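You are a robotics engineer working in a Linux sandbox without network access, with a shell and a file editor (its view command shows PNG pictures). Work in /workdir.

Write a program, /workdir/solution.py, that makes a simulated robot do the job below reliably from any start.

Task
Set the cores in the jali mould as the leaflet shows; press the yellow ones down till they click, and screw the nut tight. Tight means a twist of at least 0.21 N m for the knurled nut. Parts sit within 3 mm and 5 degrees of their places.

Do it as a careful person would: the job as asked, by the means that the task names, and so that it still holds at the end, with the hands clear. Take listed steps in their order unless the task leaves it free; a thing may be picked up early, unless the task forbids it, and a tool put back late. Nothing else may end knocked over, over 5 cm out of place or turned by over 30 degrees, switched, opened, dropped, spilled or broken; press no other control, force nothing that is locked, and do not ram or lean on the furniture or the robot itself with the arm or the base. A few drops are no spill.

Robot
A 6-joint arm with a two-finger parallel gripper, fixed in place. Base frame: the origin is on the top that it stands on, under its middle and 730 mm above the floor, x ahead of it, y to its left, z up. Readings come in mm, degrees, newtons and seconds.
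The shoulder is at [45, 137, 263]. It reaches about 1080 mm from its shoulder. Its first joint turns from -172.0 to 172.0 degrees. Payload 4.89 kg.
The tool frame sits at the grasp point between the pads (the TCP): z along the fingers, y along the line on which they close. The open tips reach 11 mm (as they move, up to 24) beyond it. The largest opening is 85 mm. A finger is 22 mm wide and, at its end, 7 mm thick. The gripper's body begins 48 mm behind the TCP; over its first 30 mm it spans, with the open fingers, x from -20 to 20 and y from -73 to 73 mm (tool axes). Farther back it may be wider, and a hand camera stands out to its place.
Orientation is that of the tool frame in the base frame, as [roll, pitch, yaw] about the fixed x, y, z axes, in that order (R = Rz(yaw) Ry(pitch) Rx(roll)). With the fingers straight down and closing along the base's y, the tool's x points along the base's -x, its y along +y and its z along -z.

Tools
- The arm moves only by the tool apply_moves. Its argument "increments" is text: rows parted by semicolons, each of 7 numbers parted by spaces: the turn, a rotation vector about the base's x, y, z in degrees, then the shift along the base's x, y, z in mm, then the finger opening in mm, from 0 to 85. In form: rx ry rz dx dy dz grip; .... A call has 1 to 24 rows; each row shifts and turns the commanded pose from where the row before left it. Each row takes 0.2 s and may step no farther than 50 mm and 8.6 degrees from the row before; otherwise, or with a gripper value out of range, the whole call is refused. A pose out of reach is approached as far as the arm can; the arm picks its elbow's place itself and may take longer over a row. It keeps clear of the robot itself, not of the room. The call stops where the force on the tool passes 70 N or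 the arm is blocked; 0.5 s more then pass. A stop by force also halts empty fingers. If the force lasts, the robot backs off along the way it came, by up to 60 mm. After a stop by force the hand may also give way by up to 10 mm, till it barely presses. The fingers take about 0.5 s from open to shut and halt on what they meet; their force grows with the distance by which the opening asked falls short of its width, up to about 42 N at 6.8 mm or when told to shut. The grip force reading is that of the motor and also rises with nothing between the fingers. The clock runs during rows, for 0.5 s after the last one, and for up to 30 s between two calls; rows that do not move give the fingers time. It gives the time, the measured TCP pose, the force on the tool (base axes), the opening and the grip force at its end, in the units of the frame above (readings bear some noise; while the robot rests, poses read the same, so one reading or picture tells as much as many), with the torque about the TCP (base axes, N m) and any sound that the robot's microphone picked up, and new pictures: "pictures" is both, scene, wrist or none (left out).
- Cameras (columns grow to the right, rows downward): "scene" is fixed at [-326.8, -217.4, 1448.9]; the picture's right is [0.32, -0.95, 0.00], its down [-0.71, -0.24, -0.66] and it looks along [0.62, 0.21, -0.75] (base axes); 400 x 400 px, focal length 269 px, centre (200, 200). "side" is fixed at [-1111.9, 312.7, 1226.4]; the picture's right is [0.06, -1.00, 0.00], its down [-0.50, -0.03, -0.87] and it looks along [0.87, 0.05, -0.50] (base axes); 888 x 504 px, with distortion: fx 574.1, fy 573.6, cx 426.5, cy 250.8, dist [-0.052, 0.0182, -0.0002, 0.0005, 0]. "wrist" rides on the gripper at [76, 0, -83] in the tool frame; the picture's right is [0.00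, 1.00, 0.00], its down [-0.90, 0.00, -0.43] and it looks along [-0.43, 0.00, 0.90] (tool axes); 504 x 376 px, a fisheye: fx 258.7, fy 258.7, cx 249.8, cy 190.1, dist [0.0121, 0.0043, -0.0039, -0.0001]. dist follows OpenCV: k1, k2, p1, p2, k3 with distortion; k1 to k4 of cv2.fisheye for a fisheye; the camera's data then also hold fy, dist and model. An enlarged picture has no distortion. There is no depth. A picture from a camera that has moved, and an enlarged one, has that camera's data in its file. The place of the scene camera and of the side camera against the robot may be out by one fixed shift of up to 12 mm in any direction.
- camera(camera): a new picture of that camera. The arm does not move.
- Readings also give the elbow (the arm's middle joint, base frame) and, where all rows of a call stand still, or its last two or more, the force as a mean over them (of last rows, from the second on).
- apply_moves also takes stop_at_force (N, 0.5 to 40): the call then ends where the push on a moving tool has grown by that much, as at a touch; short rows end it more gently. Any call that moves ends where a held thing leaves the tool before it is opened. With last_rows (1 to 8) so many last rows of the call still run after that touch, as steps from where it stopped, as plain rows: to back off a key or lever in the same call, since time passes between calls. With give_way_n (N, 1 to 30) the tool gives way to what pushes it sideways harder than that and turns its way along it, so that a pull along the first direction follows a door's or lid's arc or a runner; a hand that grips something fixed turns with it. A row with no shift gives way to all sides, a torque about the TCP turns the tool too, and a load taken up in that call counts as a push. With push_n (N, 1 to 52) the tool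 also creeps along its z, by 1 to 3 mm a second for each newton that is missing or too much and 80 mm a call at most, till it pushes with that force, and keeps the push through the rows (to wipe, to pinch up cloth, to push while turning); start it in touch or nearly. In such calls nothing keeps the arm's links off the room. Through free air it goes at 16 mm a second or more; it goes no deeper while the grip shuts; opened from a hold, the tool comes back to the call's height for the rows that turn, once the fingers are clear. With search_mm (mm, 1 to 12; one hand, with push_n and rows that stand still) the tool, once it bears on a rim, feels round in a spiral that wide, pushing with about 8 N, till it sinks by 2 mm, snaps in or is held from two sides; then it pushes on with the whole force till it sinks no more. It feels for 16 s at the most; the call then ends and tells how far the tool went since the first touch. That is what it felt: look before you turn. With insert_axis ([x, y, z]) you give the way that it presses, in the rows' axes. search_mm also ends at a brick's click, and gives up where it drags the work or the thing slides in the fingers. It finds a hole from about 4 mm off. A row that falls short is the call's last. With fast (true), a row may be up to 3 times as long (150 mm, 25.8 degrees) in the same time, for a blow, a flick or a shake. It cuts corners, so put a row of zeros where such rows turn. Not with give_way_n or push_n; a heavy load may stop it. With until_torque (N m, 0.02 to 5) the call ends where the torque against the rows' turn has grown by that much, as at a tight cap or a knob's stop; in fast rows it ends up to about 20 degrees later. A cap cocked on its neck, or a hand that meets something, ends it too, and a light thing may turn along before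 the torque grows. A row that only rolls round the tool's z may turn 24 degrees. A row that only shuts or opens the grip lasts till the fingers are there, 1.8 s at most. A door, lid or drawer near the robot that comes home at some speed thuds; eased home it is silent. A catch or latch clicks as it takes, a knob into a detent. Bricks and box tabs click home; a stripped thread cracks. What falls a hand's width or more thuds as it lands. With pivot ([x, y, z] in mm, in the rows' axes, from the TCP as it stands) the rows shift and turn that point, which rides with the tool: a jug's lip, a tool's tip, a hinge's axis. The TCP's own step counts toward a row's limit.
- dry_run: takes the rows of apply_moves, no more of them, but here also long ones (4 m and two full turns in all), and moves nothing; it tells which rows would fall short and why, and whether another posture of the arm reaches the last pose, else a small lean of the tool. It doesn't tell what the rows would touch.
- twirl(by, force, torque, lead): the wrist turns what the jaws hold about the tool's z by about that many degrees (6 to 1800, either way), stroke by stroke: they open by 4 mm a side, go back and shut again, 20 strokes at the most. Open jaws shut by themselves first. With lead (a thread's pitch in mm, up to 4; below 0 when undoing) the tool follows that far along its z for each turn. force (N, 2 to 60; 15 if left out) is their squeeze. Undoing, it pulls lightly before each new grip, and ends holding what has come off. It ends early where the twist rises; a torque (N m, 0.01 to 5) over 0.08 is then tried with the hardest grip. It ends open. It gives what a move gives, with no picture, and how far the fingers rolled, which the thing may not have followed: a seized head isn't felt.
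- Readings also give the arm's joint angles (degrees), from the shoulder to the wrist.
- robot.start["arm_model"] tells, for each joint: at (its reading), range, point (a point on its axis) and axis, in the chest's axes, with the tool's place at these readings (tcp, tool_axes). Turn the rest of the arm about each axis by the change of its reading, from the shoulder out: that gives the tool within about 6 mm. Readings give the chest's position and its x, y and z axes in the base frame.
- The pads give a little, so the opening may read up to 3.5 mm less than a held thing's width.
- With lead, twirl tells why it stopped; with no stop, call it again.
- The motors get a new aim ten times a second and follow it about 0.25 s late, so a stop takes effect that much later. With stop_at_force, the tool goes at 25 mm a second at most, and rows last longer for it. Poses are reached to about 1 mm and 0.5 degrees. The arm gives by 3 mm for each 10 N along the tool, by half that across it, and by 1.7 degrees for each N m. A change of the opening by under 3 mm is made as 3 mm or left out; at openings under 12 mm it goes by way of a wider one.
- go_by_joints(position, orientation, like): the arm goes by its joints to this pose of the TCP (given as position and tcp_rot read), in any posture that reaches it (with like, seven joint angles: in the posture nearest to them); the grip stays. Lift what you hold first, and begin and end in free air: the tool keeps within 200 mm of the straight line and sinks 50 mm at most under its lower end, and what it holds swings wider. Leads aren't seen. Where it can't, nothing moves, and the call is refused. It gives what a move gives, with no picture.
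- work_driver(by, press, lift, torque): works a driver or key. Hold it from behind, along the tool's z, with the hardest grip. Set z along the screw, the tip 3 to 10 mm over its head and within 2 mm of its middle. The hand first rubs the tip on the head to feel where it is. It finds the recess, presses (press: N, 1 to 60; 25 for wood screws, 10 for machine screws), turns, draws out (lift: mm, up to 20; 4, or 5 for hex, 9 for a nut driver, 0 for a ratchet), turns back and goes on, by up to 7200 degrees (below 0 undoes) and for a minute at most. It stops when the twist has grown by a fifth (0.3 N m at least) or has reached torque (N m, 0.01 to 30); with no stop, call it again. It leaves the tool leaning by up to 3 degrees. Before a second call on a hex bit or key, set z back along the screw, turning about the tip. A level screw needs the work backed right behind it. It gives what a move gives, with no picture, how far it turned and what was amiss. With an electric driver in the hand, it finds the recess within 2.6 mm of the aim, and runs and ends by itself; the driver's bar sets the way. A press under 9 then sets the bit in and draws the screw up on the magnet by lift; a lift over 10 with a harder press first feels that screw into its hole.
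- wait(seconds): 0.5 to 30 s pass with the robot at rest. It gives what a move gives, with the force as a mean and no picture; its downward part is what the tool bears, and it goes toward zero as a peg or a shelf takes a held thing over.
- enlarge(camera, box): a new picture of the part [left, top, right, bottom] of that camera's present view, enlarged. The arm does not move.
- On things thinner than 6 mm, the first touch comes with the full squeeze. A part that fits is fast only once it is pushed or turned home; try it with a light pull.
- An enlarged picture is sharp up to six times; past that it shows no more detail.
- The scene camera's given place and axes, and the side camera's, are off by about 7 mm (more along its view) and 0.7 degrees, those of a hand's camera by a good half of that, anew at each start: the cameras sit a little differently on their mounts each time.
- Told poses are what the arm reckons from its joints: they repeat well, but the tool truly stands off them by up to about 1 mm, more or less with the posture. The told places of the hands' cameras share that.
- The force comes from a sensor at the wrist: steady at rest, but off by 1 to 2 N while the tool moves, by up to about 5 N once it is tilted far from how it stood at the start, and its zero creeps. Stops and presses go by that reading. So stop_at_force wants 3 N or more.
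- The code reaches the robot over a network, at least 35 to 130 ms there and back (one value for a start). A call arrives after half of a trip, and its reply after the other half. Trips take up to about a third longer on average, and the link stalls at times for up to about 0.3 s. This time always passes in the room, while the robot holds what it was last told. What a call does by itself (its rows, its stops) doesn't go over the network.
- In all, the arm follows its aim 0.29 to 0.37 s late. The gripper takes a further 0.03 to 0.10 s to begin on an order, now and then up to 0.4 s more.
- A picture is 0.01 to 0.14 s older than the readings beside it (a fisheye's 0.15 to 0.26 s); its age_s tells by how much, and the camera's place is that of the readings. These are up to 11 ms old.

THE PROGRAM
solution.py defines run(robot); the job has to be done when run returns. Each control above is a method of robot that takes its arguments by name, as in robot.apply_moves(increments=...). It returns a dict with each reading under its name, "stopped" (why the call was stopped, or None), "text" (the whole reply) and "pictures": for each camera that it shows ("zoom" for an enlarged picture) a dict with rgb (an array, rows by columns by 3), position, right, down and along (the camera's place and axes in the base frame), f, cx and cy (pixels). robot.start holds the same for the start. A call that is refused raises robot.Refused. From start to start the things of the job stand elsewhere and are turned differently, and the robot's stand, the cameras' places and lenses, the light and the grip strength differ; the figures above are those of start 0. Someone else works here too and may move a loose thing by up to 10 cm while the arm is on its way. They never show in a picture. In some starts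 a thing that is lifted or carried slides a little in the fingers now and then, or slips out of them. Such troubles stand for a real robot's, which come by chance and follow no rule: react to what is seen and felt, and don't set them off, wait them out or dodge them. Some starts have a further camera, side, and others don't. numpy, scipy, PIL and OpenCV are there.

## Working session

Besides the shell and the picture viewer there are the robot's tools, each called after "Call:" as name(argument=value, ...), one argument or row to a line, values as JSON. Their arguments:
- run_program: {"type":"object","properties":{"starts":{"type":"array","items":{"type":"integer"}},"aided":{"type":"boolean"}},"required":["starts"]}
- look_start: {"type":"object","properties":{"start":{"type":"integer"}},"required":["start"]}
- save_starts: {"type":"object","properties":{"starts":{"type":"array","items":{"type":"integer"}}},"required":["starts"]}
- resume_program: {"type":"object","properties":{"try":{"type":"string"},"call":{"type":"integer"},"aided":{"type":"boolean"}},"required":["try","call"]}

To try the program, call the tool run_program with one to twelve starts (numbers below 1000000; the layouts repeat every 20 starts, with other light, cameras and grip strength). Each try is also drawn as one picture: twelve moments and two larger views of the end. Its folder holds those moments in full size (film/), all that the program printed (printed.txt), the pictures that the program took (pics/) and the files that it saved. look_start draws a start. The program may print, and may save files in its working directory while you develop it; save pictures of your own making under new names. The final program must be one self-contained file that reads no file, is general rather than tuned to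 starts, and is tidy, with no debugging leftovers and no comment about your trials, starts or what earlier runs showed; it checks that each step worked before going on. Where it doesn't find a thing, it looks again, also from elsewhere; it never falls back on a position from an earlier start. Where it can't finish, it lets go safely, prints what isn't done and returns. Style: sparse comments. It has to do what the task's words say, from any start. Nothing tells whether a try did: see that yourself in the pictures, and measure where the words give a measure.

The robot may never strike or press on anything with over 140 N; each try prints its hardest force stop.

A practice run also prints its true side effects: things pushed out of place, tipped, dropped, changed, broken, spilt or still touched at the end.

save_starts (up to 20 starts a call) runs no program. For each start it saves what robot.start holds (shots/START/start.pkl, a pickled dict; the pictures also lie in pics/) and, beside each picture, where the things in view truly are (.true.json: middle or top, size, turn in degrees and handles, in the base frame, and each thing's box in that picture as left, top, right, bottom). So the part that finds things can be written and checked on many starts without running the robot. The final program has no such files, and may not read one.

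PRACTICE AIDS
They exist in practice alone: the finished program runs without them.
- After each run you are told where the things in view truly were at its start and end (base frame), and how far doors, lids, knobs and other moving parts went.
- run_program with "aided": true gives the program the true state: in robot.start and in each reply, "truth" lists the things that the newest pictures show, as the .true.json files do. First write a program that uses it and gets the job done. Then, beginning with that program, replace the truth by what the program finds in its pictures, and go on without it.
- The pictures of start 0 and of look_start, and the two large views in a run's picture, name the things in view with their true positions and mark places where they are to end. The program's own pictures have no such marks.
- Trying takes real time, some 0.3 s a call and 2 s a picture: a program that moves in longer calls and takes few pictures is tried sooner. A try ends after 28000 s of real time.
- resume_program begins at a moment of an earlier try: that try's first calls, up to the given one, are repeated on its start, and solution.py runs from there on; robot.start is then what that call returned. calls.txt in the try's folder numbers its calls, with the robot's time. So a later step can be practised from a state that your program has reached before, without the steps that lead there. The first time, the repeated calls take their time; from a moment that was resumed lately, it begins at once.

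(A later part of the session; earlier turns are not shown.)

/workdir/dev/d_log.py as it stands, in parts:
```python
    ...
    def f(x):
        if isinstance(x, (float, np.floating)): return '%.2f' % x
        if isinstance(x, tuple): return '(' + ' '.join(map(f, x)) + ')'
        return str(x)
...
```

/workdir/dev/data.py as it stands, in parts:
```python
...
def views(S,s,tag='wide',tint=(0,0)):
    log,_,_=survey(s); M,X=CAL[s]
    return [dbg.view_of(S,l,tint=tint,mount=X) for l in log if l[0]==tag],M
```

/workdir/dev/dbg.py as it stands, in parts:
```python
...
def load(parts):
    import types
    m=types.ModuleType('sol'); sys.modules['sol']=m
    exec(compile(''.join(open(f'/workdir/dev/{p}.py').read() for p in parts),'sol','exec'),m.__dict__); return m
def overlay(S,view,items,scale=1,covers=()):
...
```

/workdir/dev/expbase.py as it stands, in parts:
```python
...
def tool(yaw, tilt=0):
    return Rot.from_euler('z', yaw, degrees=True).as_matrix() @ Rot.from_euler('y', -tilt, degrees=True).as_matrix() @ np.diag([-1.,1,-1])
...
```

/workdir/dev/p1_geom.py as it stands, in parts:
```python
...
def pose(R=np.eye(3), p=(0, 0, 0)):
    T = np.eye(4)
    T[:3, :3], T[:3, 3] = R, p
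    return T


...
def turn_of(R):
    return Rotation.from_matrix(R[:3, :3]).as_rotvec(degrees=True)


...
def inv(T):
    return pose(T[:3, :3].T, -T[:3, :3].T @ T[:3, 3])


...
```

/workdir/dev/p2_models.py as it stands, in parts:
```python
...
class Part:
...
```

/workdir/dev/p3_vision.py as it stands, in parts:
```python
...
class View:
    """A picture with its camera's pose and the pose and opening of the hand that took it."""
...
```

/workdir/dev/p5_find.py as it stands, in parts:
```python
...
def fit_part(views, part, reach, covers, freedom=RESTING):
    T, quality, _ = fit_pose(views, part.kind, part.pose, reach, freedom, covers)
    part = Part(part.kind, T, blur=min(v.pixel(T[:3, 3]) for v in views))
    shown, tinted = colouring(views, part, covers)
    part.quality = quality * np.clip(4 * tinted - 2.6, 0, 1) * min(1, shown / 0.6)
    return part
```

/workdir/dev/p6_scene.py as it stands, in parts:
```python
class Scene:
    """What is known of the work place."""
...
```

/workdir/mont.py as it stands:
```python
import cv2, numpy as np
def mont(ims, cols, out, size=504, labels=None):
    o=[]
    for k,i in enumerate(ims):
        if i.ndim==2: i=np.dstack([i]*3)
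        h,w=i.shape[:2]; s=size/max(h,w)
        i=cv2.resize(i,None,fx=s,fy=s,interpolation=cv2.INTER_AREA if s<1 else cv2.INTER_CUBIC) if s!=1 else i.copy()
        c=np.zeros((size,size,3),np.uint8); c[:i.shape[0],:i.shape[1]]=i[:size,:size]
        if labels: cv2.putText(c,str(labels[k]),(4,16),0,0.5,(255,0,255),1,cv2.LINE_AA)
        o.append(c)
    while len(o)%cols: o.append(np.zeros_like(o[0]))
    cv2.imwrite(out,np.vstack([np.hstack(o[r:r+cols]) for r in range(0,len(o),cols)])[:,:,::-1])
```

Call:
run_program(
  starts=[20,21,22,23,24,25],
)

```text
start 20: the program ran to its end; ended at 947 s after 499 calls; force stops 0; side effects: none; picture: runs/017_start20/film.png
truly, at the start (base frame, mm): petal core middle [689.0, -191.0, 29.0], turned -84.0 degrees; petal core middle [732.0, -395.0, 29.0], turned 122.0 degrees; petal core middle [864.0, -441.0, 29.0], turned 77.0 degrees; petal core middle [839.0, -139.0, 29.0], turned -90.0 degrees; fan core middle [281.0, -470.0, 29.0], turned -85.0 degrees; fan core middle [476.0, -91.0, 29.0], turned 176.0 degrees; fan core middle [185.0, -466.0, 29.0], turned -51.0 degrees; fan core middle [283.0, -316.0, 29.0], turned -158.0 degrees; centre core middle [267.0, -231.0, 26.0], turned 127.0 degrees; small round core middle [774.0, -262.0, 12.0], turned 61.0 degrees; small round core middle [760.0, -525.0, 12.0], turned 54.0 degrees; small round core middle [849.0, -343.0, 12.0], turned -136.0 degrees; small round core middle [768.0, -80.0, 12.0], turned 159.0 degrees; knurled nut middle [310.0, -389.0, 8.0], turned 154.0 degrees
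truly, at the end (base frame, mm): petal core middle [563.0, -276.0, 33.0], turned -135.0 degrees; petal core middle [564.0, -403.0, 33.0], turned 135.0 degrees; petal core middle [436.0, -277.0, 33.0], turned 135.0 degrees; petal core middle [436.0, -403.0, 33.0], turned -135.0 degrees; fan core middle [500.0, -433.0, 33.0], turned 0.0 degrees; fan core middle [593.0, -339.0, 33.0], turned 90.0 degrees; fan core middle [500.0, -247.0, 33.0], turned -180.0 degrees; fan core middle [407.0, -340.0, 33.0], turned -90.0 degrees; centre core middle [500.0, -339.0, 30.0], turned 155.0 degrees; small round core middle [500.0, -287.0, 33.0], turned 109.0 degrees; small round core middle [447.0, -340.0, 33.0], turned -170.0 degrees; small round core middle [500.0, -393.0, 33.0], turned 72.0 degrees; small round core middle [553.0, -340.0, 33.0], turned -12.0 degrees; knurled nut middle [500.0, -340.0, 64.0], turned 106.0 degrees; jali mould middle [500.0, -340.0, 37.0], turned 180.0 degrees; leaflet middle [522.0, -672.0, 133.0], turned -179.0 degrees
seated 14 t 947.3 cpu 52 troubles 2

start 21: the program ran to its end; ended at 944 s after 490 calls; force stops 0; side effects: none; picture: runs/017_start21/film.png
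truly, at the start (base frame, mm): petal core middle [589.0, -133.0, 29.0], turned 54.0 degrees; petal core middle [765.0, -70.0, 29.0], turned -53.0 degrees; petal core middle [769.0, -393.0, 29.0], turned 175.0 degrees; petal core middle [934.0, -243.0, 29.0], turned 21.0 degrees; fan core middle [351.0, -157.0, 29.0], turned 100.0 degrees; fan core middle [324.0, -508.0, 29.0], turned 76.0 degrees; fan core middle [240.0, -437.0, 29.0], turned 25.0 degrees; fan core middle [437.0, -522.0, 29.0], turned 17.0 degrees; centre core middle [337.0, -401.0, 26.0], turned -71.0 degrees; small round core middle [904.0, -358.0, 12.0], turned 142.0 degrees; small round core middle [794.0, -301.0, 12.0], turned 76.0 degrees; small round core middle [777.0, -218.0, 12.0], turned -115.0 degrees; small round core middle [774.0, -503.0, 12.0], turned -15.0 degrees; knurled nut middle [203.0, -276.0, 8.0], turned 110.0 degrees; leaflet middle [554.0, -671.0, 133.0], turned -179.0 degrees; jali mould middle [550.0, -340.0, 37.0], turned -180.0 degrees
truly, at the end (base frame, mm): petal core middle [614.0, -276.0, 33.0], turned 45.0 degrees; petal core middle [487.0, -403.0, 33.0], turned -135.0 degrees; petal core middle [614.0, -403.0, 33.0], turned 135.0 degrees; petal core middle [486.0, -276.0, 33.0], turned -44.0 degrees; fan core middle [550.0, -247.0, 33.0], turned 180.0 degrees; fan core middle [643.0, -339.0, 33.0], turned 91.0 degrees; fan core middle [457.0, -339.0, 33.0], turned -89.0 degrees; fan core middle [549.0, -433.0, 33.0], turned 0.0 degrees; centre core middle [550.0, -340.0, 30.0], turned -45.0 degrees; small round core middle [550.0, -393.0, 33.0], turned 82.0 degrees; small round core middle [550.0, -287.0, 33.0], turned -86.0 degrees; small round core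 middle [603.0, -340.0, 33.0], turned 29.0 degrees; small round core middle [497.0, -340.0, 33.0], turned 45.0 degrees; knurled nut middle [550.0, -340.0, 64.0], turned 116.0 degrees; jali mould middle [550.0, -340.0, 37.0], turned -180.0 degrees; leaflet middle [554.0, -671.0, 133.0], turned -179.0 degrees
seated 14 t 943.5 cpu 54 troubles 0

start 22: the program ran to its end; ended at 1037 s after 540 calls; force stops 0; side effects: none; picture: runs/017_start22/film.png
truly, at the start (base frame, mm): petal core middle [710.0, -61.0, 29.0], turned 89.0 degrees; petal core middle [940.0, -228.0, 29.0], turned 110.0 degrees; petal core middle [818.0, -200.0, 29.0], turned -142.0 degrees; petal core middle [780.0, -396.0, 29.0], turned -164.0 degrees; fan core middle [168.0, -396.0, 29.0], turned 58.0 degrees; fan core middle [444.0, -517.0, 29.0], turned 168.0 degrees; fan core middle [391.0, -92.0, 29.0], turned 100.0 degrees; fan core middle [323.0, -261.0, 29.0], turned 75.0 degrees; centre core middle [352.0, -443.0, 26.0], turned -18.0 degrees; small round core middle [872.0, -429.0, 12.0], turned -68.0 degrees; small round core middle [752.0, -491.0, 12.0], turned 5.0 degrees; small round core middle [608.0, -68.0, 12.0], turned 10.0 degrees; small round core middle [981.0, -363.0, 12.0], turned 35.0 degrees; knurled nut middle [325.0, -347.0, 8.0], turned 112.0 degrees; jali mould middle [550.0, -340.0, 37.0], turned 180.0 degrees; leaflet middle [580.0, -663.0, 133.0], turned 180.0 degrees
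truly, at the end (base frame, mm): petal core middle [486.0, -404.0, 33.0], turned 45.0 degrees; petal core middle [486.0, -277.0, 33.0], turned 135.0 degrees; petal core middle [613.0, -277.0, 33.0], turned -135.0 degrees; petal core middle [613.0, -404.0, 33.0], turned 135.0 degrees; fan core middle [457.0, -340.0, 33.0], turned -90.0 degrees; fan core middle [550.0, -433.0, 33.0], turned 0.0 degrees; fan core middle [642.0, -340.0, 33.0], turned 90.0 degrees; fan core middle [550.0, -247.0, 33.0], turned 180.0 degrees; centre core middle [550.0, -340.0, 30.0], turned 14.0 degrees; small round core middle [550.0, -393.0, 33.0], turned 73.0 degrees; small round core middle [497.0, -340.0, 33.0], turned -6.0 degrees; small round core middle [550.0, -287.0, 33.0], turned 86.0 degrees; small round core middle [603.0, -340.0, 33.0], turned 13.0 degrees; knurled nut middle [550.0, -340.0, 64.0], turned 126.0 degrees; jali mould middle [550.0, -340.0, 37.0], turned 180.0 degrees; leaflet middle [580.0, -663.0, 133.0], turned 180.0 degrees
seated 14 t 1036.7 cpu 66 troubles 3

start 23: the program ran to its end; ended at 983 s after 580 calls; force stops 0; side effects: none; picture: runs/017_start23/film.png
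truly, at the start (base frame, mm): petal core middle [579.0, -121.0, 29.0], turned 74.0 degrees; petal core middle [941.0, -330.0, 29.0], turned 107.0 degrees; petal core middle [866.0, -487.0, 29.0], turned 92.0 degrees; petal core middle [737.0, -487.0, 29.0], turned 92.0 degrees; fan core middle [260.0, -239.0, 29.0], turned -176.0 degrees; fan core middle [270.0, -323.0, 29.0], turned 27.0 degrees; fan core middle [301.0, -422.0, 29.0], turned 55.0 degrees; fan core middle [331.0, -527.0, 29.0], turned 163.0 degrees; centre core middle [94.0, -435.0, 26.0], turned -133.0 degrees; small round core middle [847.0, -130.0, 12.0], turned 173.0 degrees; small round core middle [715.0, -330.0, 12.0], turned 139.0 degrees; small round core middle [768.0, -153.0, 12.0], turned -144.0 degrees; small round core middle [802.0, -334.0, 12.0], turned -20.0 degrees; knurled nut middle [312.0, -130.0, 8.0], turned -23.0 degrees; jali mould middle [500.0, -340.0, 37.0], turned 180.0 degrees; leaflet middle [515.0, -670.0, 133.0], turned -179.0 degrees
truly, at the end (base frame, mm): petal core middle [563.0, -277.0, 33.0], turned 45.0 degrees; petal core middle [436.0, -277.0, 33.0], turned 135.0 degrees; petal core middle [436.0, -404.0, 33.0], turned 45.0 degrees; petal core middle [563.0, -404.0, 33.0], turned 135.0 degrees; fan core middle [500.0, -433.0, 33.0], turned 0.0 degrees; fan core middle [593.0, -340.0, 33.0], turned 90.0 degrees; fan core middle [500.0, -247.0, 33.0], turned 180.0 degrees; fan core middle [407.0, -340.0, 33.0], turned -90.0 degrees; centre core middle [500.0, -340.0, 30.0], turned -86.0 degrees; small round core middle [500.0, -392.0, 33.0], turned 61.0 degrees; small round core middle [553.0, -340.0, 33.0], turned -68.0 degrees; small round core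 middle [500.0, -286.0, 33.0], turned 77.0 degrees; small round core middle [447.0, -339.0, 33.0], turned 35.0 degrees; knurled nut middle [500.0, -339.0, 64.0], turned 7.0 degrees; jali mould middle [500.0, -339.0, 37.0], turned 180.0 degrees; leaflet middle [515.0, -670.0, 133.0], turned -179.0 degrees
seated 14 t 982.7 cpu 70 troubles 1

start 24: the program ran to its end; ended at 924 s after 542 calls; force stops 0; side effects: none; picture: runs/017_start24/film.png
truly, at the start (base frame, mm): petal core middle [750.0, -296.0, 29.0], turned -2.0 degrees; petal core middle [551.0, -78.0, 29.0], turned 28.0 degrees; petal core middle [875.0, -435.0, 29.0], turned -40.0 degrees; petal core middle [736.0, -405.0, 29.0], turned 178.0 degrees; fan core middle [99.0, -278.0, 29.0], turned 122.0 degrees; fan core middle [284.0, -123.0, 29.0], turned 115.0 degrees; fan core middle [148.0, -427.0, 29.0], turned 43.0 degrees; fan core middle [316.0, -469.0, 29.0], turned 13.0 degrees; centre core middle [243.0, -285.0, 26.0], turned -114.0 degrees; small round core middle [736.0, -166.0, 12.0], turned -139.0 degrees; small round core middle [876.0, -193.0, 12.0], turned 161.0 degrees; small round core middle [945.0, -262.0, 12.0], turned 44.0 degrees; small round core middle [953.0, -319.0, 12.0], turned -162.0 degrees; knurled nut middle [249.0, -381.0, 8.0], turned -176.0 degrees; jali mould middle [500.0, -290.0, 37.0], turned 180.0 degrees; leaflet middle [568.0, -612.0, 133.0], turned 180.0 degrees
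truly, at the end (base frame, mm): petal core middle [564.0, -227.0, 33.0], turned 45.0 degrees; petal core middle [436.0, -227.0, 33.0], turned -45.0 degrees; petal core middle [436.0, -354.0, 33.0], turned -135.0 degrees; petal core middle [563.0, -354.0, 33.0], turned 135.0 degrees; fan core middle [500.0, -383.0, 33.0], turned 0.0 degrees; fan core middle [500.0, -197.0, 33.0], turned 180.0 degrees; fan core middle [407.0, -290.0, 33.0], turned -90.0 degrees; fan core middle [593.0, -290.0, 33.0], turned 90.0 degrees; centre core middle [500.0, -289.0, 30.0], turned -76.0 degrees; small round core middle [553.0, -290.0, 33.0], turned 44.0 degrees; small round core middle [500.0, -237.0, 33.0], turned -120.0 degrees; small round core middle [447.0, -290.0, 33.0], turned -7.0 degrees; small round core middle [500.0, -343.0, 33.0], turned 87.0 degrees; knurled nut middle [500.0, -290.0, 64.0], turned -168.0 degrees; jali mould middle [500.0, -290.0, 37.0], turned 180.0 degrees; leaflet middle [568.0, -612.0, 133.0], turned 180.0 degrees
seated 14 t 924.2 cpu 68 troubles 0

start 25: the program ran to its end; ended at 740 s after 367 calls; force stops 0; side effects: none; picture: runs/017_start25/film.png
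truly, at the start (base frame, mm): petal core middle [364.0, -113.0, 29.0], turned -175.0 degrees; petal core middle [714.0, -261.0, 29.0], turned -128.0 degrees; petal core middle [754.0, -383.0, 29.0], turned 10.0 degrees; petal core middle [764.0, -491.0, 29.0], turned 56.0 degrees; fan core middle [267.0, -385.0, 29.0], turned -53.0 degrees; fan core middle [233.0, -313.0, 29.0], turned -179.0 degrees; fan core middle [134.0, -367.0, 29.0], turned -81.0 degrees; fan core middle [291.0, -479.0, 29.0], turned 48.0 degrees; centre core middle [279.0, -220.0, 26.0], turned -83.0 degrees; small round core middle [885.0, -449.0, 12.0], turned -165.0 degrees; small round core middle [757.0, -143.0, 12.0], turned 107.0 degrees; small round core middle [910.0, -219.0, 12.0], turned 141.0 degrees; small round core middle [941.0, -366.0, 12.0], turned 9.0 degrees; knurled nut middle [214.0, -575.0, 8.0], turned 103.0 degrees; jali mould middle [500.0, -340.0, 37.0], turned 180.0 degrees
truly, at the end (base frame, mm): petal core middle [364.0, -113.0, 29.0], turned -175.0 degrees; petal core middle [712.0, -260.0, 29.0], turned -126.0 degrees; petal core middle [754.0, -383.0, 29.0], turned 10.0 degrees; petal core middle [764.0, -491.0, 29.0], turned 56.0 degrees; fan core middle [134.0, -367.0, 29.0], turned -81.0 degrees; fan core middle [291.0, -479.0, 29.0], turned 48.0 degrees; centre core middle [500.0, -340.0, 30.0], turned -79.0 degrees; small round core middle [759.0, -224.0, 30.0], turned 50.0 degrees; small round core middle [500.0, -287.0, 33.0], turned 93.0 degrees; small round core middle [553.0, -340.0, 33.0], turned -17.0 degrees; small round core middle [500.0, -393.0, 33.0], turned -32.0 degrees; knurled nut middle [500.0, -340.0, 64.0], turned 129.0 degrees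; jali mould middle [500.0, -340.0, 37.0], turned -180.0 degrees
Not finished: no yellow core can be made out
seated 5 t 738.9 cpu 77 troubles 4
```

```bash
cd /workdir; ls runs | tail -8; for s in 20 21 22 23 24 25; do echo "== $s"; grep -E -B1 "TROUBLE|REPLY" runs/017_start$s/notes.txt | grep -v -E "snap \| None|^--" | grep -v -E " (insert|press|twirl) " | cut -c1-230; done
```

```text
015_start12
016_start12
017_start20
017_start21
017_start22
017_start23
017_start24
017_start25
== 20
 295.6 v31   REPLY None | the twist at the wrist rose to the torque asked for | [ 499.6 -339.6   86.1] 45.20
 456.9 v62 shut 0.95 [-0.26  0.    0.  ] [-0.   -0.23 -0.  ]
 458.3 v62   REPLY None | stopped in row 5: the held thing left the tool; the commanded pose is now the measured one | [ 764.6 -518.5   96.5] 0.00
 458.3 v62 TROUBLE stopped in row 5: the held thing left the tool; the commanded pose is now the measured one [ 764.6 -518.5   96.5] 0.00
 720.7 v104   REPLY None | stopped in row 3: it sank and bears again, or is held from two sides; the commanded pose is now the measured one | [ 563.3 -277.1   74.6] 14.10
 720.7 v104 felt 4.61 [-3.44  3.75] [-0.24  0.17  6.53] stopped in row 3: it sank and bears again, or is held from two sides; the commanded pose is now the measured one
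 720.7 v104 TROUBLE the petal core does not go down [ 563.3 -277.1   74.6] 14.10
== 21
 136.2 v35   REPLY None | stopped in row 3: it sank and bears again, or is held from two sides; the commanded pose is now the measured one | [ 549.1 -340.2   90.3] 27.90
 311.6 v35   REPLY None | the twist at the wrist rose to the torque asked for | [ 549.3 -339.8   83.8] 41.90
== 22
 267.8 v25   REPLY None | the twist at the wrist rose to the torque asked for | [ 549.8 -339.6   84.2] 45.20
 707.0 v115 shut 0.89 [-0.   -0.22  0.  ] [0.   0.   0.01]
 709.1 v115   REPLY None | stopped in row 7: the held thing left the tool; the commanded pose is now the measured one | [ 817.2 -199.6  136.8] 0.00
 709.1 v115 TROUBLE stopped in row 7: the held thing left the tool; the commanded pose is now the measured one [ 817.2 -199.6  136.8] 0.00
 813.6 v122 felt 3.57 [-1.36  1.31] [ 0.84 -1.    6.34] None
 813.6 v122 TROUBLE the petal core does not go down [ 613.4 -275.6   74.3] 14.00
 994.7 v164 shut 0.97 [0.27 0.14 0.  ] [0.   0.   0.18]
1000.8 v164   REPLY None | stopped in row 16: the held thing left the tool; the commanded pose is now the measured one | [ 317.5 -393.9  140.7] 0.00
1000.8 v164 TROUBLE stopped in row 16: the held thing left the tool; the commanded pose is now the measured one [ 317.5 -393.9  140.7] 0.00
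== 23
 310.0 v35   REPLY None | the twist at the wrist rose to the torque asked for | [ 499.9 -339.6   83.1] 42.00
 735.7 v138 shut 0.93 [-0.11  0.04 -0.  ] [-0.    0.   -0.09]
 739.2 v138   REPLY None | stopped in row 4: the held thing left the tool; the commanded pose is now the measured one | [ 619.9 -417.5  143. ] 0.00
 739.2 v138 TROUBLE stopped in row 4: the held thing left the tool; the commanded pose is now the measured one [ 619.9 -417.5  143. ] 0.00
== 24
  70.3 v18   REPLY None | stopped in row 3: it sank and bears again, or is held from two sides; the commanded pose is now the measured one | [ 499.9 -289.6   37.2] 47.30
 256.8 v25   REPLY None | the twist at the wrist rose to the torque asked for | [ 499.9 -289.7   82.5] 42.30
== 25
 102.6 v24   REPLY None | stopped in row 3: it sank and bears again, or is held from two sides; the commanded pose is now the measured one | [ 499.9 -340.    38. ] 46.50
 133.6 v31   REPLY None | stopped in row 3: it sank and bears again, or is held from two sides; the commanded pose is now the measured one | [ 500.2 -340.1   90.9] 30.00
 290.0 v31   REPLY None | the twist at the wrist rose to the torque asked for | [ 499.9 -339.6   85. ] 45.20
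 460.2 v64 shut 0.97 [ 0.48 -0.66  0.  ] [-0.   -1.02 -0.  ]
 468.0 v64   REPLY thud | stopped in row 23: the held thing left the tool; the commanded pose is now the measured one | [ 806.5 -222.6  137. ] 0.00
 468.0 v64 TROUBLE stopped in row 23: the held thing left the tool; the commanded pose is now the measured one [ 806.5 -222.6  137. ] 0.00
 573.8 v86 seated yellow core 0.97 [-0.35  0.57 -0.42] 0.07
 606.4 v96 TROUBLE no yellow core can be taken [ 510.1 -331.9  287.5] 84.80
 645.5 v107 TROUBLE no yellow core can be taken [ 509.9 -331.8  287.2] 84.80
 738.9 v135 examined yellow core [ 761.99 -225.01   12.  ] None 58
 738.9 v135 TROUBLE no yellow core can be made out [ 756.4 -222.2   96.9] 74.20
```

View /workdir/runs/017_start20/film.png

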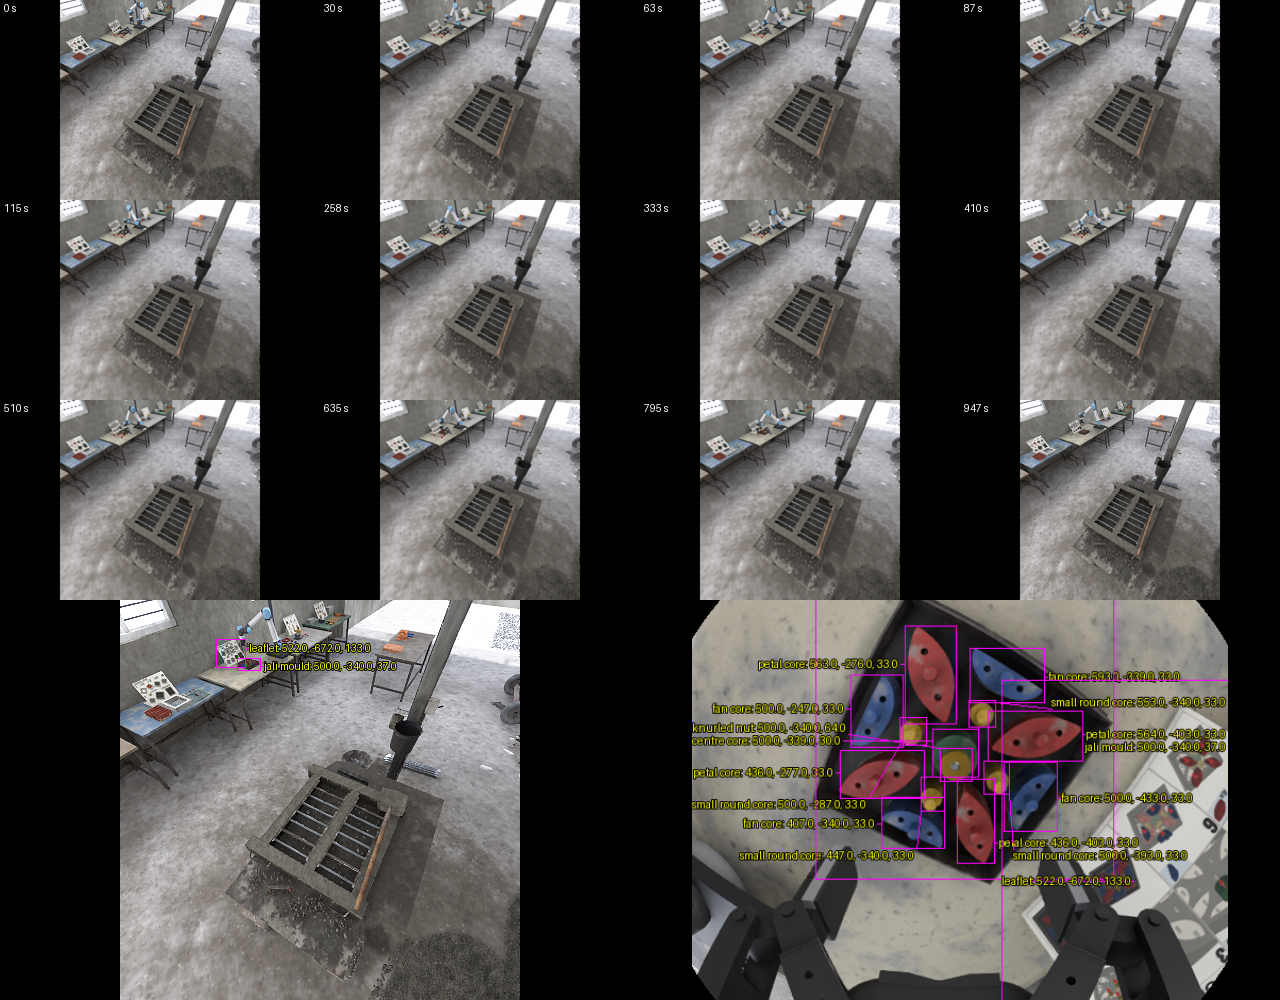

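```bash
cd /workdir; ls -l --time-style=full-iso runs/017_start2*/film.png | awk '{print $7,$9}'; awk '$1>655 && $1<775' runs/017_start20/notes.txt | cut -c1-190; echo; awk '$1>695 && $1<860' runs/017_start22/notes.txt | cut -c1-190; echo; awk '$1>450 && $1<490 || $1>570' runs/017_start25/notes.txt | cut -c1-190; echo;  grep -h -E " grip " runs/017_start2*/notes.txt | tr -d '[]' | awk '{m=0; for(i=7;i<=NF;i++){v=$i<0?-$i:$i; if(v>m)m=v}; if(m>1.6||$6<0.8)print}' | head -50
```

```text
00:00:00.000000000 runs/017_start20/film.png
00:00:00.000000000 runs/017_start21/film.png
00:00:00.000000000 runs/017_start22/film.png
00:00:00.000000000 runs/017_start23/film.png
00:00:00.000000000 runs/017_start24/film.png
00:00:00.000000000 runs/017_start25/film.png
 655.9 v104 insert True 4.82 [0.14 0.14] [ 0.12 -0.72  0.59]
 673.2 v104 felt 4.53 [0.22 0.26] [ 0.24 -0.6   7.02] None
 675.5 v104 insert True 4.83 [-0.57  0.24] [ 5.5  -3.12 -0.42]
 692.9 v104 felt 4.48 [-2.16  1.66] [ 2.3  -0.47  6.77] None
 695.2 v104 insert True 4.60 [-2.4   2.11] [ 3.83 -4.41 -0.48]
 712.5 v104 felt 4.32 [-2.13  4.37] [ 0.43 -1.29  6.85] None
 714.8 v104 insert True 4.32 [-2.12  4.09] [-0.24 -0.62  0.57]
 720.7 v104   REPLY None | stopped in row 3: it sank and bears again, or is held from two sides; the commanded pose is now the measured one | [ 563.3 -277.1   74.6] 14.10
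 720.7 v104 felt 4.61 [-3.44  3.75] [-0.24  0.17  6.53] stopped in row 3: it sank and bears again, or is held from two sides; the commanded pose is now the measured one
 720.7 v104 TROUBLE the petal core does not go down [ 563.3 -277.1   74.6] 14.10
 724.6 v105 grip petal core 0.81 [-5.31 -0.01  2.84] [-6.84  0.07 -0.35]
 733.9 v106 insert True 0.94 [-0.32 -0.04] [ 0.49  0.   -0.86]
 737.4 v107 seated petal core 0.95 [-0.29 -0.21 -0.61] 0.30
 740.6 v109 examined petal core [ 838.6  -139.02   23.2 ] ([ 838.71 -139.05   23.2 ] 0.89) 14
 746.3 v110 low 0.89 (0.84 0.93) [-0.16 -0.13  0.  ] [0.   0.   0.14]
 747.7 v110 gripped 14.10 [-0.01 -0.05  0.12] [ 0.49 -0.35  0.39]
 747.7 v111 shut 0.94 [-0.1   0.06  0.  ] [0.  0.  0.1]
 754.8 v112 grip petal core 0.90 [-0.03 -0.01  5.83] [-0.17  0.09 -4.51]
 763.8 v113 insert True -0.01 [-0.14  0.12] [0.97 0.02 0.3 ]
 767.3 v114 seated petal core 0.94 [-0.66  0.44 -0.2 ] 0.13
 772.3 v116 examined petal core [ 863.47 -441.65   23.2 ] ([ 863.88 -441.68   23.2 ] 0.98) 14

 696.2 v111 seated petal core 0.88 [ 0.08 -0.1  -1.31] 0.17
 699.5 v113 examined petal core [ 818.17 -199.85   23.2 ] ([ 817.36 -199.79   23.2 ] 0.93) 14
 705.5 v114 low 0.89 (0.82 0.99) [-0.04  0.08  0.  ] [ 0.    0.   -0.02]
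 707.0 v114 gripped 13.50 [ 0.34 -0.11  0.62] [-0.32 -0.58  0.29]
 707.0 v115 shut 0.89 [-0.   -0.22  0.  ] [0.   0.   0.01]
 709.1 v115   REPLY None | stopped in row 7: the held thing left the tool; the commanded pose is now the measured one | [ 817.2 -199.6  136.8] 0.00
 709.1 v115 TROUBLE stopped in row 7: the held thing left the tool; the commanded pose is now the measured one [ 817.2 -199.6  136.8] 0.00
 716.0 v118 examined petal core [ 817.99 -191.71   23.2 ] ([ 818.14 -191.61   23.2 ] 0.95) 14
 721.8 v119 low 0.92 (0.80 0.98) [-0.27 -0.16  0.  ] [ 0.    0.   -0.07]
 723.3 v119 gripped 13.50 [0.06 0.21 0.32] [ 0.55 -0.18  0.39]
 723.3 v120 shut 0.91 [-0.16 -0.13  0.  ] [ 0.  0. -0.]
 728.2 v121 grip petal core 0.92 [-0.29 -0.    0.35] [-0.21 -0.21  0.1 ]
 737.0 v122 insert True 7.36 [-0.19  0.22] [ 0.01 -0.71  0.21]
 754.4 v122 felt 6.46 [-0.41  0.43] [-0.85  0.77  6.69] None
 756.8 v122 insert True 6.46 [-0.93  0.61] [ 3.48 -0.92  0.34]
 774.2 v122 felt 5.56 [-1.31  1.02] [0.65 1.69 6.7 ] None
 776.6 v122 insert True 6.06 [-1.59  1.42] [ 1.56 -4.55  0.07]
 793.9 v122 felt 4.57 [-0.31  0.89] [-0.18 -1.95  6.4 ] None
 796.3 v122 insert True 4.67 [-0.47  0.98] [3.69 0.93 1.09]
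 813.6 v122 felt 3.57 [-1.36  1.31] [ 0.84 -1.    6.34] None
 813.6 v122 TROUBLE the petal core does not go down [ 613.4 -275.6   74.3] 14.00
 817.5 v123 grip petal core 0.85 [-2.15  0.05  2.96] [-1.77 -1.73  7.42]
 827.0 v124 insert True 0.79 [ 0.04 -0.32] [-0.39 -0.43  0.1 ]
 830.5 v125 seated petal core 0.97 [-0.64  0.06 -0.21] 1.01
 833.3 v127 examined petal core [709.81 -61.35  23.2 ] ([710.   -61.24  23.2 ] 0.97) 14
 839.2 v128 low 0.93 (0.84 0.98) [0.12 0.08 0.  ] [ 0.    0.   -0.08]
 840.7 v128 gripped 14.00 [ 0.1  -0.96  0.62] [-0.21 -0.4   0.23]
 840.7 v129 shut 0.93 [ 0.16 -0.13  0.  ] [ 0.    0.   -0.04]
 847.2 v130 grip petal core 0.92 [-0.22  0.    2.87] [-0.49 -0.13  3.22]
 856.7 v131 insert True 0.14 [ 0.17 -0.72] [-0.11 -0.64 -0.15]

 452.9 v62 examined yellow core [ 890.62 -447.17   12.  ] ([ 890.51 -447.34   12.  ] 1.00) 14
 458.8 v63 low 0.96 (1.00 1.00) [ 0.43 -0.04  0.  ] [-0.   -0.06 -0.  ]
 460.2 v63 gripped 13.90 [ 0.52  0.13 -0.53] [ 0.06  1.15 -1.51]
 460.2 v64 shut 0.97 [ 0.48 -0.66  0.  ] [-0.   -1.02 -0.  ]
 468.0 v64   REPLY thud | stopped in row 23: the held thing left the tool; the commanded pose is now the measured one | [ 806.5 -222.6  137. ] 0.00
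 468.0 v64 TROUBLE stopped in row 23: the held thing left the tool; the commanded pose is now the measured one [ 806.5 -222.6  137. ] 0.00
 479.6 v67 examined yellow core [ 935.46 -366.69   12.  ] ([ 935.63 -366.87   12.  ] 0.94) 24
 487.6 v68 low 0.83 (1.00 1.00) [-0.07 -0.08  0.  ] [0.   0.01 0.  ]
 489.0 v68 gripped 24.10 [-0.6  -0.47 -0.13] [ 0.29 -0.06 -0.75]
 489.0 v69 shut 0.91 [-0.07  0.17  0.  ] [ 0.  -0.1 -0. ]
 573.8 v86 seated yellow core 0.97 [-0.35  0.57 -0.42] 0.07
 606.4 v96 TROUBLE no yellow core can be taken [ 510.1 -331.9  287.5] 84.80
 645.5 v107 TROUBLE no yellow core can be taken [ 509.9 -331.8  287.2] 84.80
 664.9 v112 examined yellow core [ 763.43 -196.59   12.  ] None 14
 674.1 v115 examined yellow core [ 759.09 -224.67   12.  ] None 58
 683.2 v118 examined yellow core [ 763.39 -222.     12.  ] None 58
 697.7 v122 examined yellow core [ 770.56 -215.46   12.  ] ([ 712.43 -260.95   23.2 ] 0.90) 14
 706.4 v125 examined yellow core [ 761.97 -224.85   12.  ] None 58
 715.4 v128 examined yellow core [ 763.58 -222.07   12.  ] None 58
 730.3 v132 examined yellow core [ 770.42 -215.68   12.  ] ([ 712.98 -260.8    23.2 ] 0.87) 14
 738.9 v135 examined yellow core [ 761.99 -225.01   12.  ] None 58
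 738.9 v135 TROUBLE no yellow core can be made out [ 756.4 -222.2   96.9] 74.20

 724.6 v105 grip petal core 0.81 -5.31 -0.01  2.84 -6.84  0.07 -0.35
 754.8 v112 grip petal core 0.90 -0.03 -0.01  5.83 -0.17  0.09 -4.51
 844.2 v134 grip fan core 0.96 -0.2   0.    5.36  0.07 -0.03 -1.82
  94.3 v24 grip knurled nut 0.91 -2.34  0.01  2.73  1.44  0.39 -0.5 
 421.5 v56 grip yellow core 0.94 -1.56  0.01  2.13  0.78  0.   -0.  
 455.2 v66 grip yellow core 0.87 -1.42  0.01  3.03 -0.83  0.   -0.  
 497.1 v73 grip yellow core 0.99 -0.9   0.01  1.62  0.24 -0.   -0.  
 652.6 v98 grip yellow core 0.84 -0.94  0.    2.71 -0.94  0.48 -0.01
 579.3 v86 grip yellow core 1.00 -0.21 -0.    2.22  0.01 -0.01  2.87
 817.5 v123 grip petal core 0.85 -2.15  0.05  2.96 -1.77 -1.73  7.42
 847.2 v130 grip petal core 0.92 -0.22  0.    2.87 -0.49 -0.13  3.22
 120.6 v34 grip knurled nut 0.99 -1.49 -0.    1.26 -0.45  1.75 -0.21
 370.7 v47 grip yellow core 0.98 -0.79  0.01  4.55 -0.68 -0.45 -0.  
 484.7 v73 grip yellow core 0.71  0.35  0.   -0.64 0.25 0.   0.  
 487.1 v75 grip yellow core 0.70  0.01  0.   -0.24 0.3 0.  0. 
 489.3 v77 grip yellow core 0.70  0.45  0.   -0.71 0.16 0.   0.  
 491.6 v79 grip yellow core 0.69  0.33  0.   -0.59 0.19 0.   0.  
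 493.9 v81 grip yellow core 0.71  0.4   0.   -0.66 0.11 0.   0.  
 712.8 v131 grip petal core 0.85 -0.61  0.    1.79 -0.48 -0.01 -3.85
 487.9 v77 grip yellow core 1.00 -0.68 -0.    1.95  0.92 -0.32  0.  
 525.3 v84 grip yellow core 0.94  0.23 -0.   -0.2  -0.01 -0.   -2.1 
 527.6 v86 grip yellow core 0.95  0.18  0.   -0.15 -0.01 -0.   -2.28
 124.7 v30 grip knurled nut 0.99 -1.79  0.    1.67 -1.   -0.99 -0.14
 363.6 v45 grip yellow core 0.99 -0.99 -0.    2.2  0.64 0.05 0.  
 403.1 v52 grip yellow core 0.87 -1.28  0.    2.16  0.34 -0.   -0.01
```

```bash
cd /workdir; cat > dev/rv.py <<'E'
from dbg import *
import glob, json
def files(run): return [f for f in sorted(glob.glob(f'/workdir/runs/{run}/pics/*.png'),key=lambda f:int(f.split('/')[-1].split('_')[0])) if 'wrist' in f or 'zoom' in f]
def getview(S,run,k):
    m=pickle.load(open(f'/workdir/runs/{run}/views.pkl','rb'))[k]; f=files(run)[k]
    p={'rgb':cv2.imread(f)[:,:,::-1],'f':m['f'][0],'fy':m['f'][1],'cx':m['centre'][0]+.5,'cy':m['centre'][1]+.5}
    if m['fisheye'] is not None: p.update(model='fisheye',dist=m['fisheye'])
    return S.View(p,m['tool'],m['mount'],m['width'],m['tint']),m
def getscene(S,m):
    K={k.name:k for k in S.LEAFLET_ORDER}; sc=S.Scene(); sc.mould,sc.leaflet=m['mould'],m['leaflet']
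    sc.loose=[S.Part(K[n],T,q,b) for n,T,q,b in m['loose']]; sc.seated=[(K[n],i) for n,i in m['seated']]
    return sc
if __name__=='__main__':
    run=sys.argv[1]; fs=files(run); ks=list(map(int,sys.argv[2:]))
    mont([cv2.imread(fs[k])[:,:,::-1] for k in ks],min(4,len(ks)),'/workdir/m.png',420,ks)
E
cd dev; python rv.py 017_start25 64 110 111 113 114 116 117 121
```

```text
(no output)
```

View /workdir/m.png

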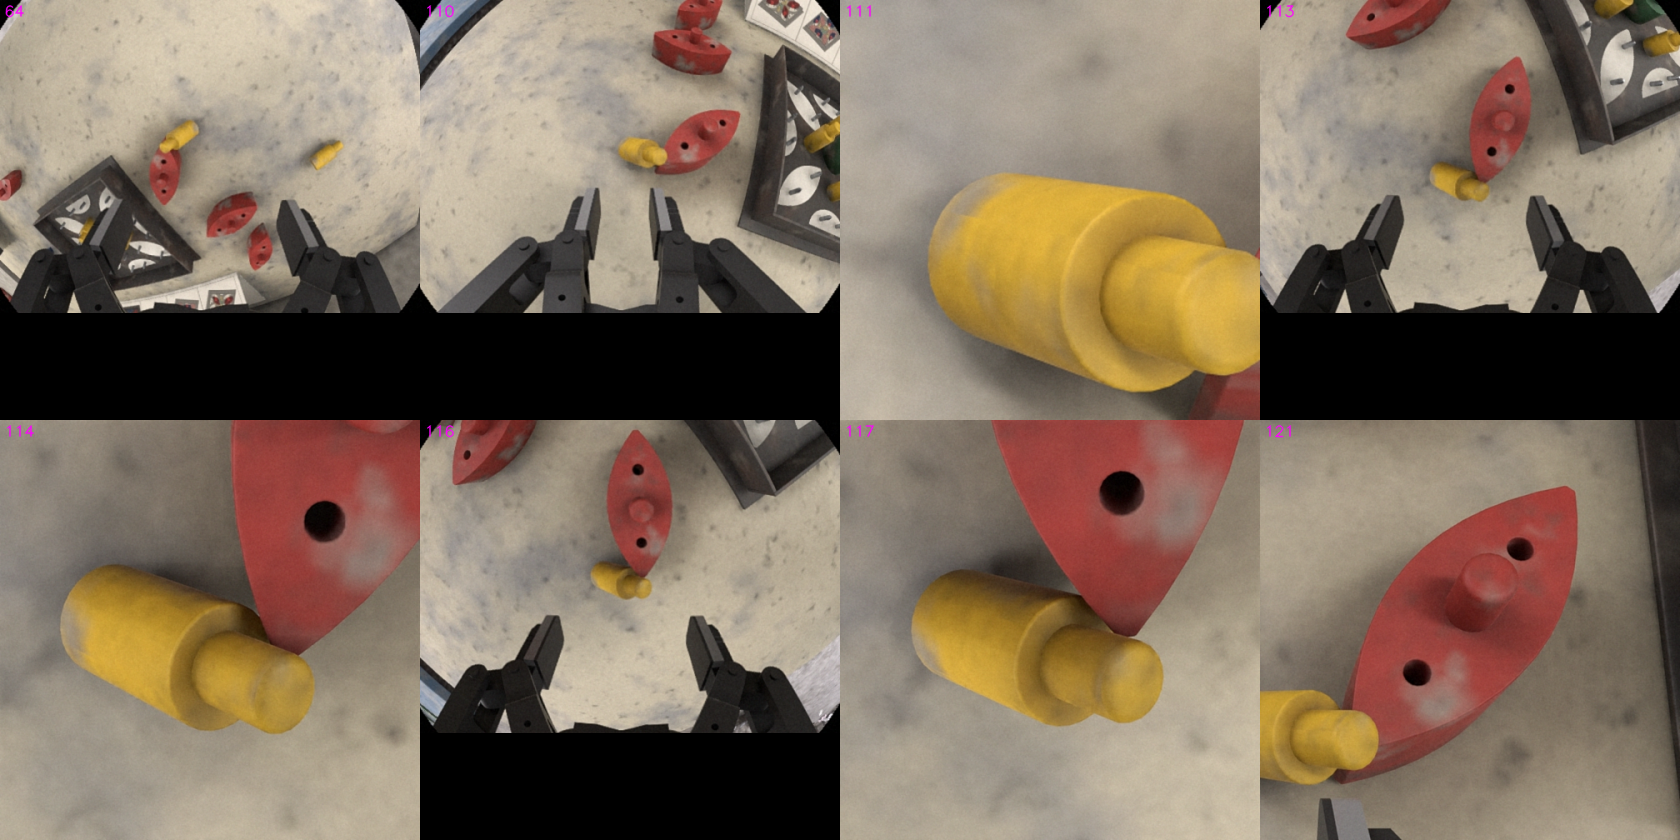

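```bash
cd /workdir/dev; grep -h tighten ../runs/017*/notes.txt | cut -c1-150; cat > t21.py <<'E'
from rv import *
import re
S=load(['p1_geom','p2_models','p3_vision','p4_arm','p5_find','p6_scene'])
K={k.name:k for k in S.LEAFLET_ORDER}
ims=[];lab=[]
for run,k in [('017_start21',23),('017_start25',29),('017_start21',65),('017_start23',46)]:
    v,m=getview(S,run,k); v0,m0=getview(S,run,k-1); kind=K[m['held'][0]]; G=m['held'][1]
    for w in (v0,v):
        part=S.Part(kind,w.tool@S.inv(G)); x,y,z=w.tool[:3,:3].T
        sl=np.array([[*x,0,0,0],[*z,0,0,0],[0,0,0,*y],[0,0,0,*part.pose[:3,2]]]); sl=sl if kind.period else sl[:3]
        b=S.fit_part([w],part,3,(),sl)
        print(run,k,kind.name,round(b.quality,2),w.tool[:3,:3].T@(b.middle-part.middle),S.turn_of(S.inv(part.pose)@b.pose),'width',m['width'])
        ims.append(overlay(S,w,[(kind,part.pose)])); lab.append(run[-2:]+' '+str(k))
mont(ims,4,'/workdir/m.png',440,lab)
E
python t21.py
```

```text
 302.6 v31 tighten [0.46 0.54 0.48 0.54] 27.90
 318.9 v35 tighten [0.32 0.49 0.44 0.53] 27.90
 274.9 v25 tighten [0.3  0.48 0.38 0.44] 28.30
 318.2 v35 tighten [0.22 0.34 0.36 0.45 0.5 ] 28.10
 263.4 v25 tighten [0.3  0.43 0.4  0.53] 28.10
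 296.9 v31 tighten [0.24 0.31 0.45 0.48] 28.10
017_start21 23 knurled nut 0.94 [-2.22  0.    2.77] [ 1.66  0.45 -0.44] width 28.8
017_start21 23 knurled nut 0.98 [-2.1   0.    2.54] [ 1.55  0.43 -0.25] width 28.8
017_start25 29 knurled nut 1.0 [-1.42  0.    1.49] [-0.81 -0.79 -0.32] width 30.0
017_start25 29 knurled nut 0.99 [-1.59 -0.    1.69] [-0.97 -0.96 -0.12] width 30.0
017_start21 65 yellow core 1.0 [-0.24 -0.    0.36] [ 0.3 -0.   0. ] width 13.9
017_start21 65 yellow core 0.97 [-1.46  0.    2.57] [-0.8  0.  -0. ] width 13.9
017_start23 46 yellow core 1.0 [-1.15  0.    2.22] [-0.57 -0.38 -0.  ] width 13.6
017_start23 46 yellow core 0.98 [-1.03  0.    4.52] [-0.78 -0.52 -0.  ] width 13.6
```

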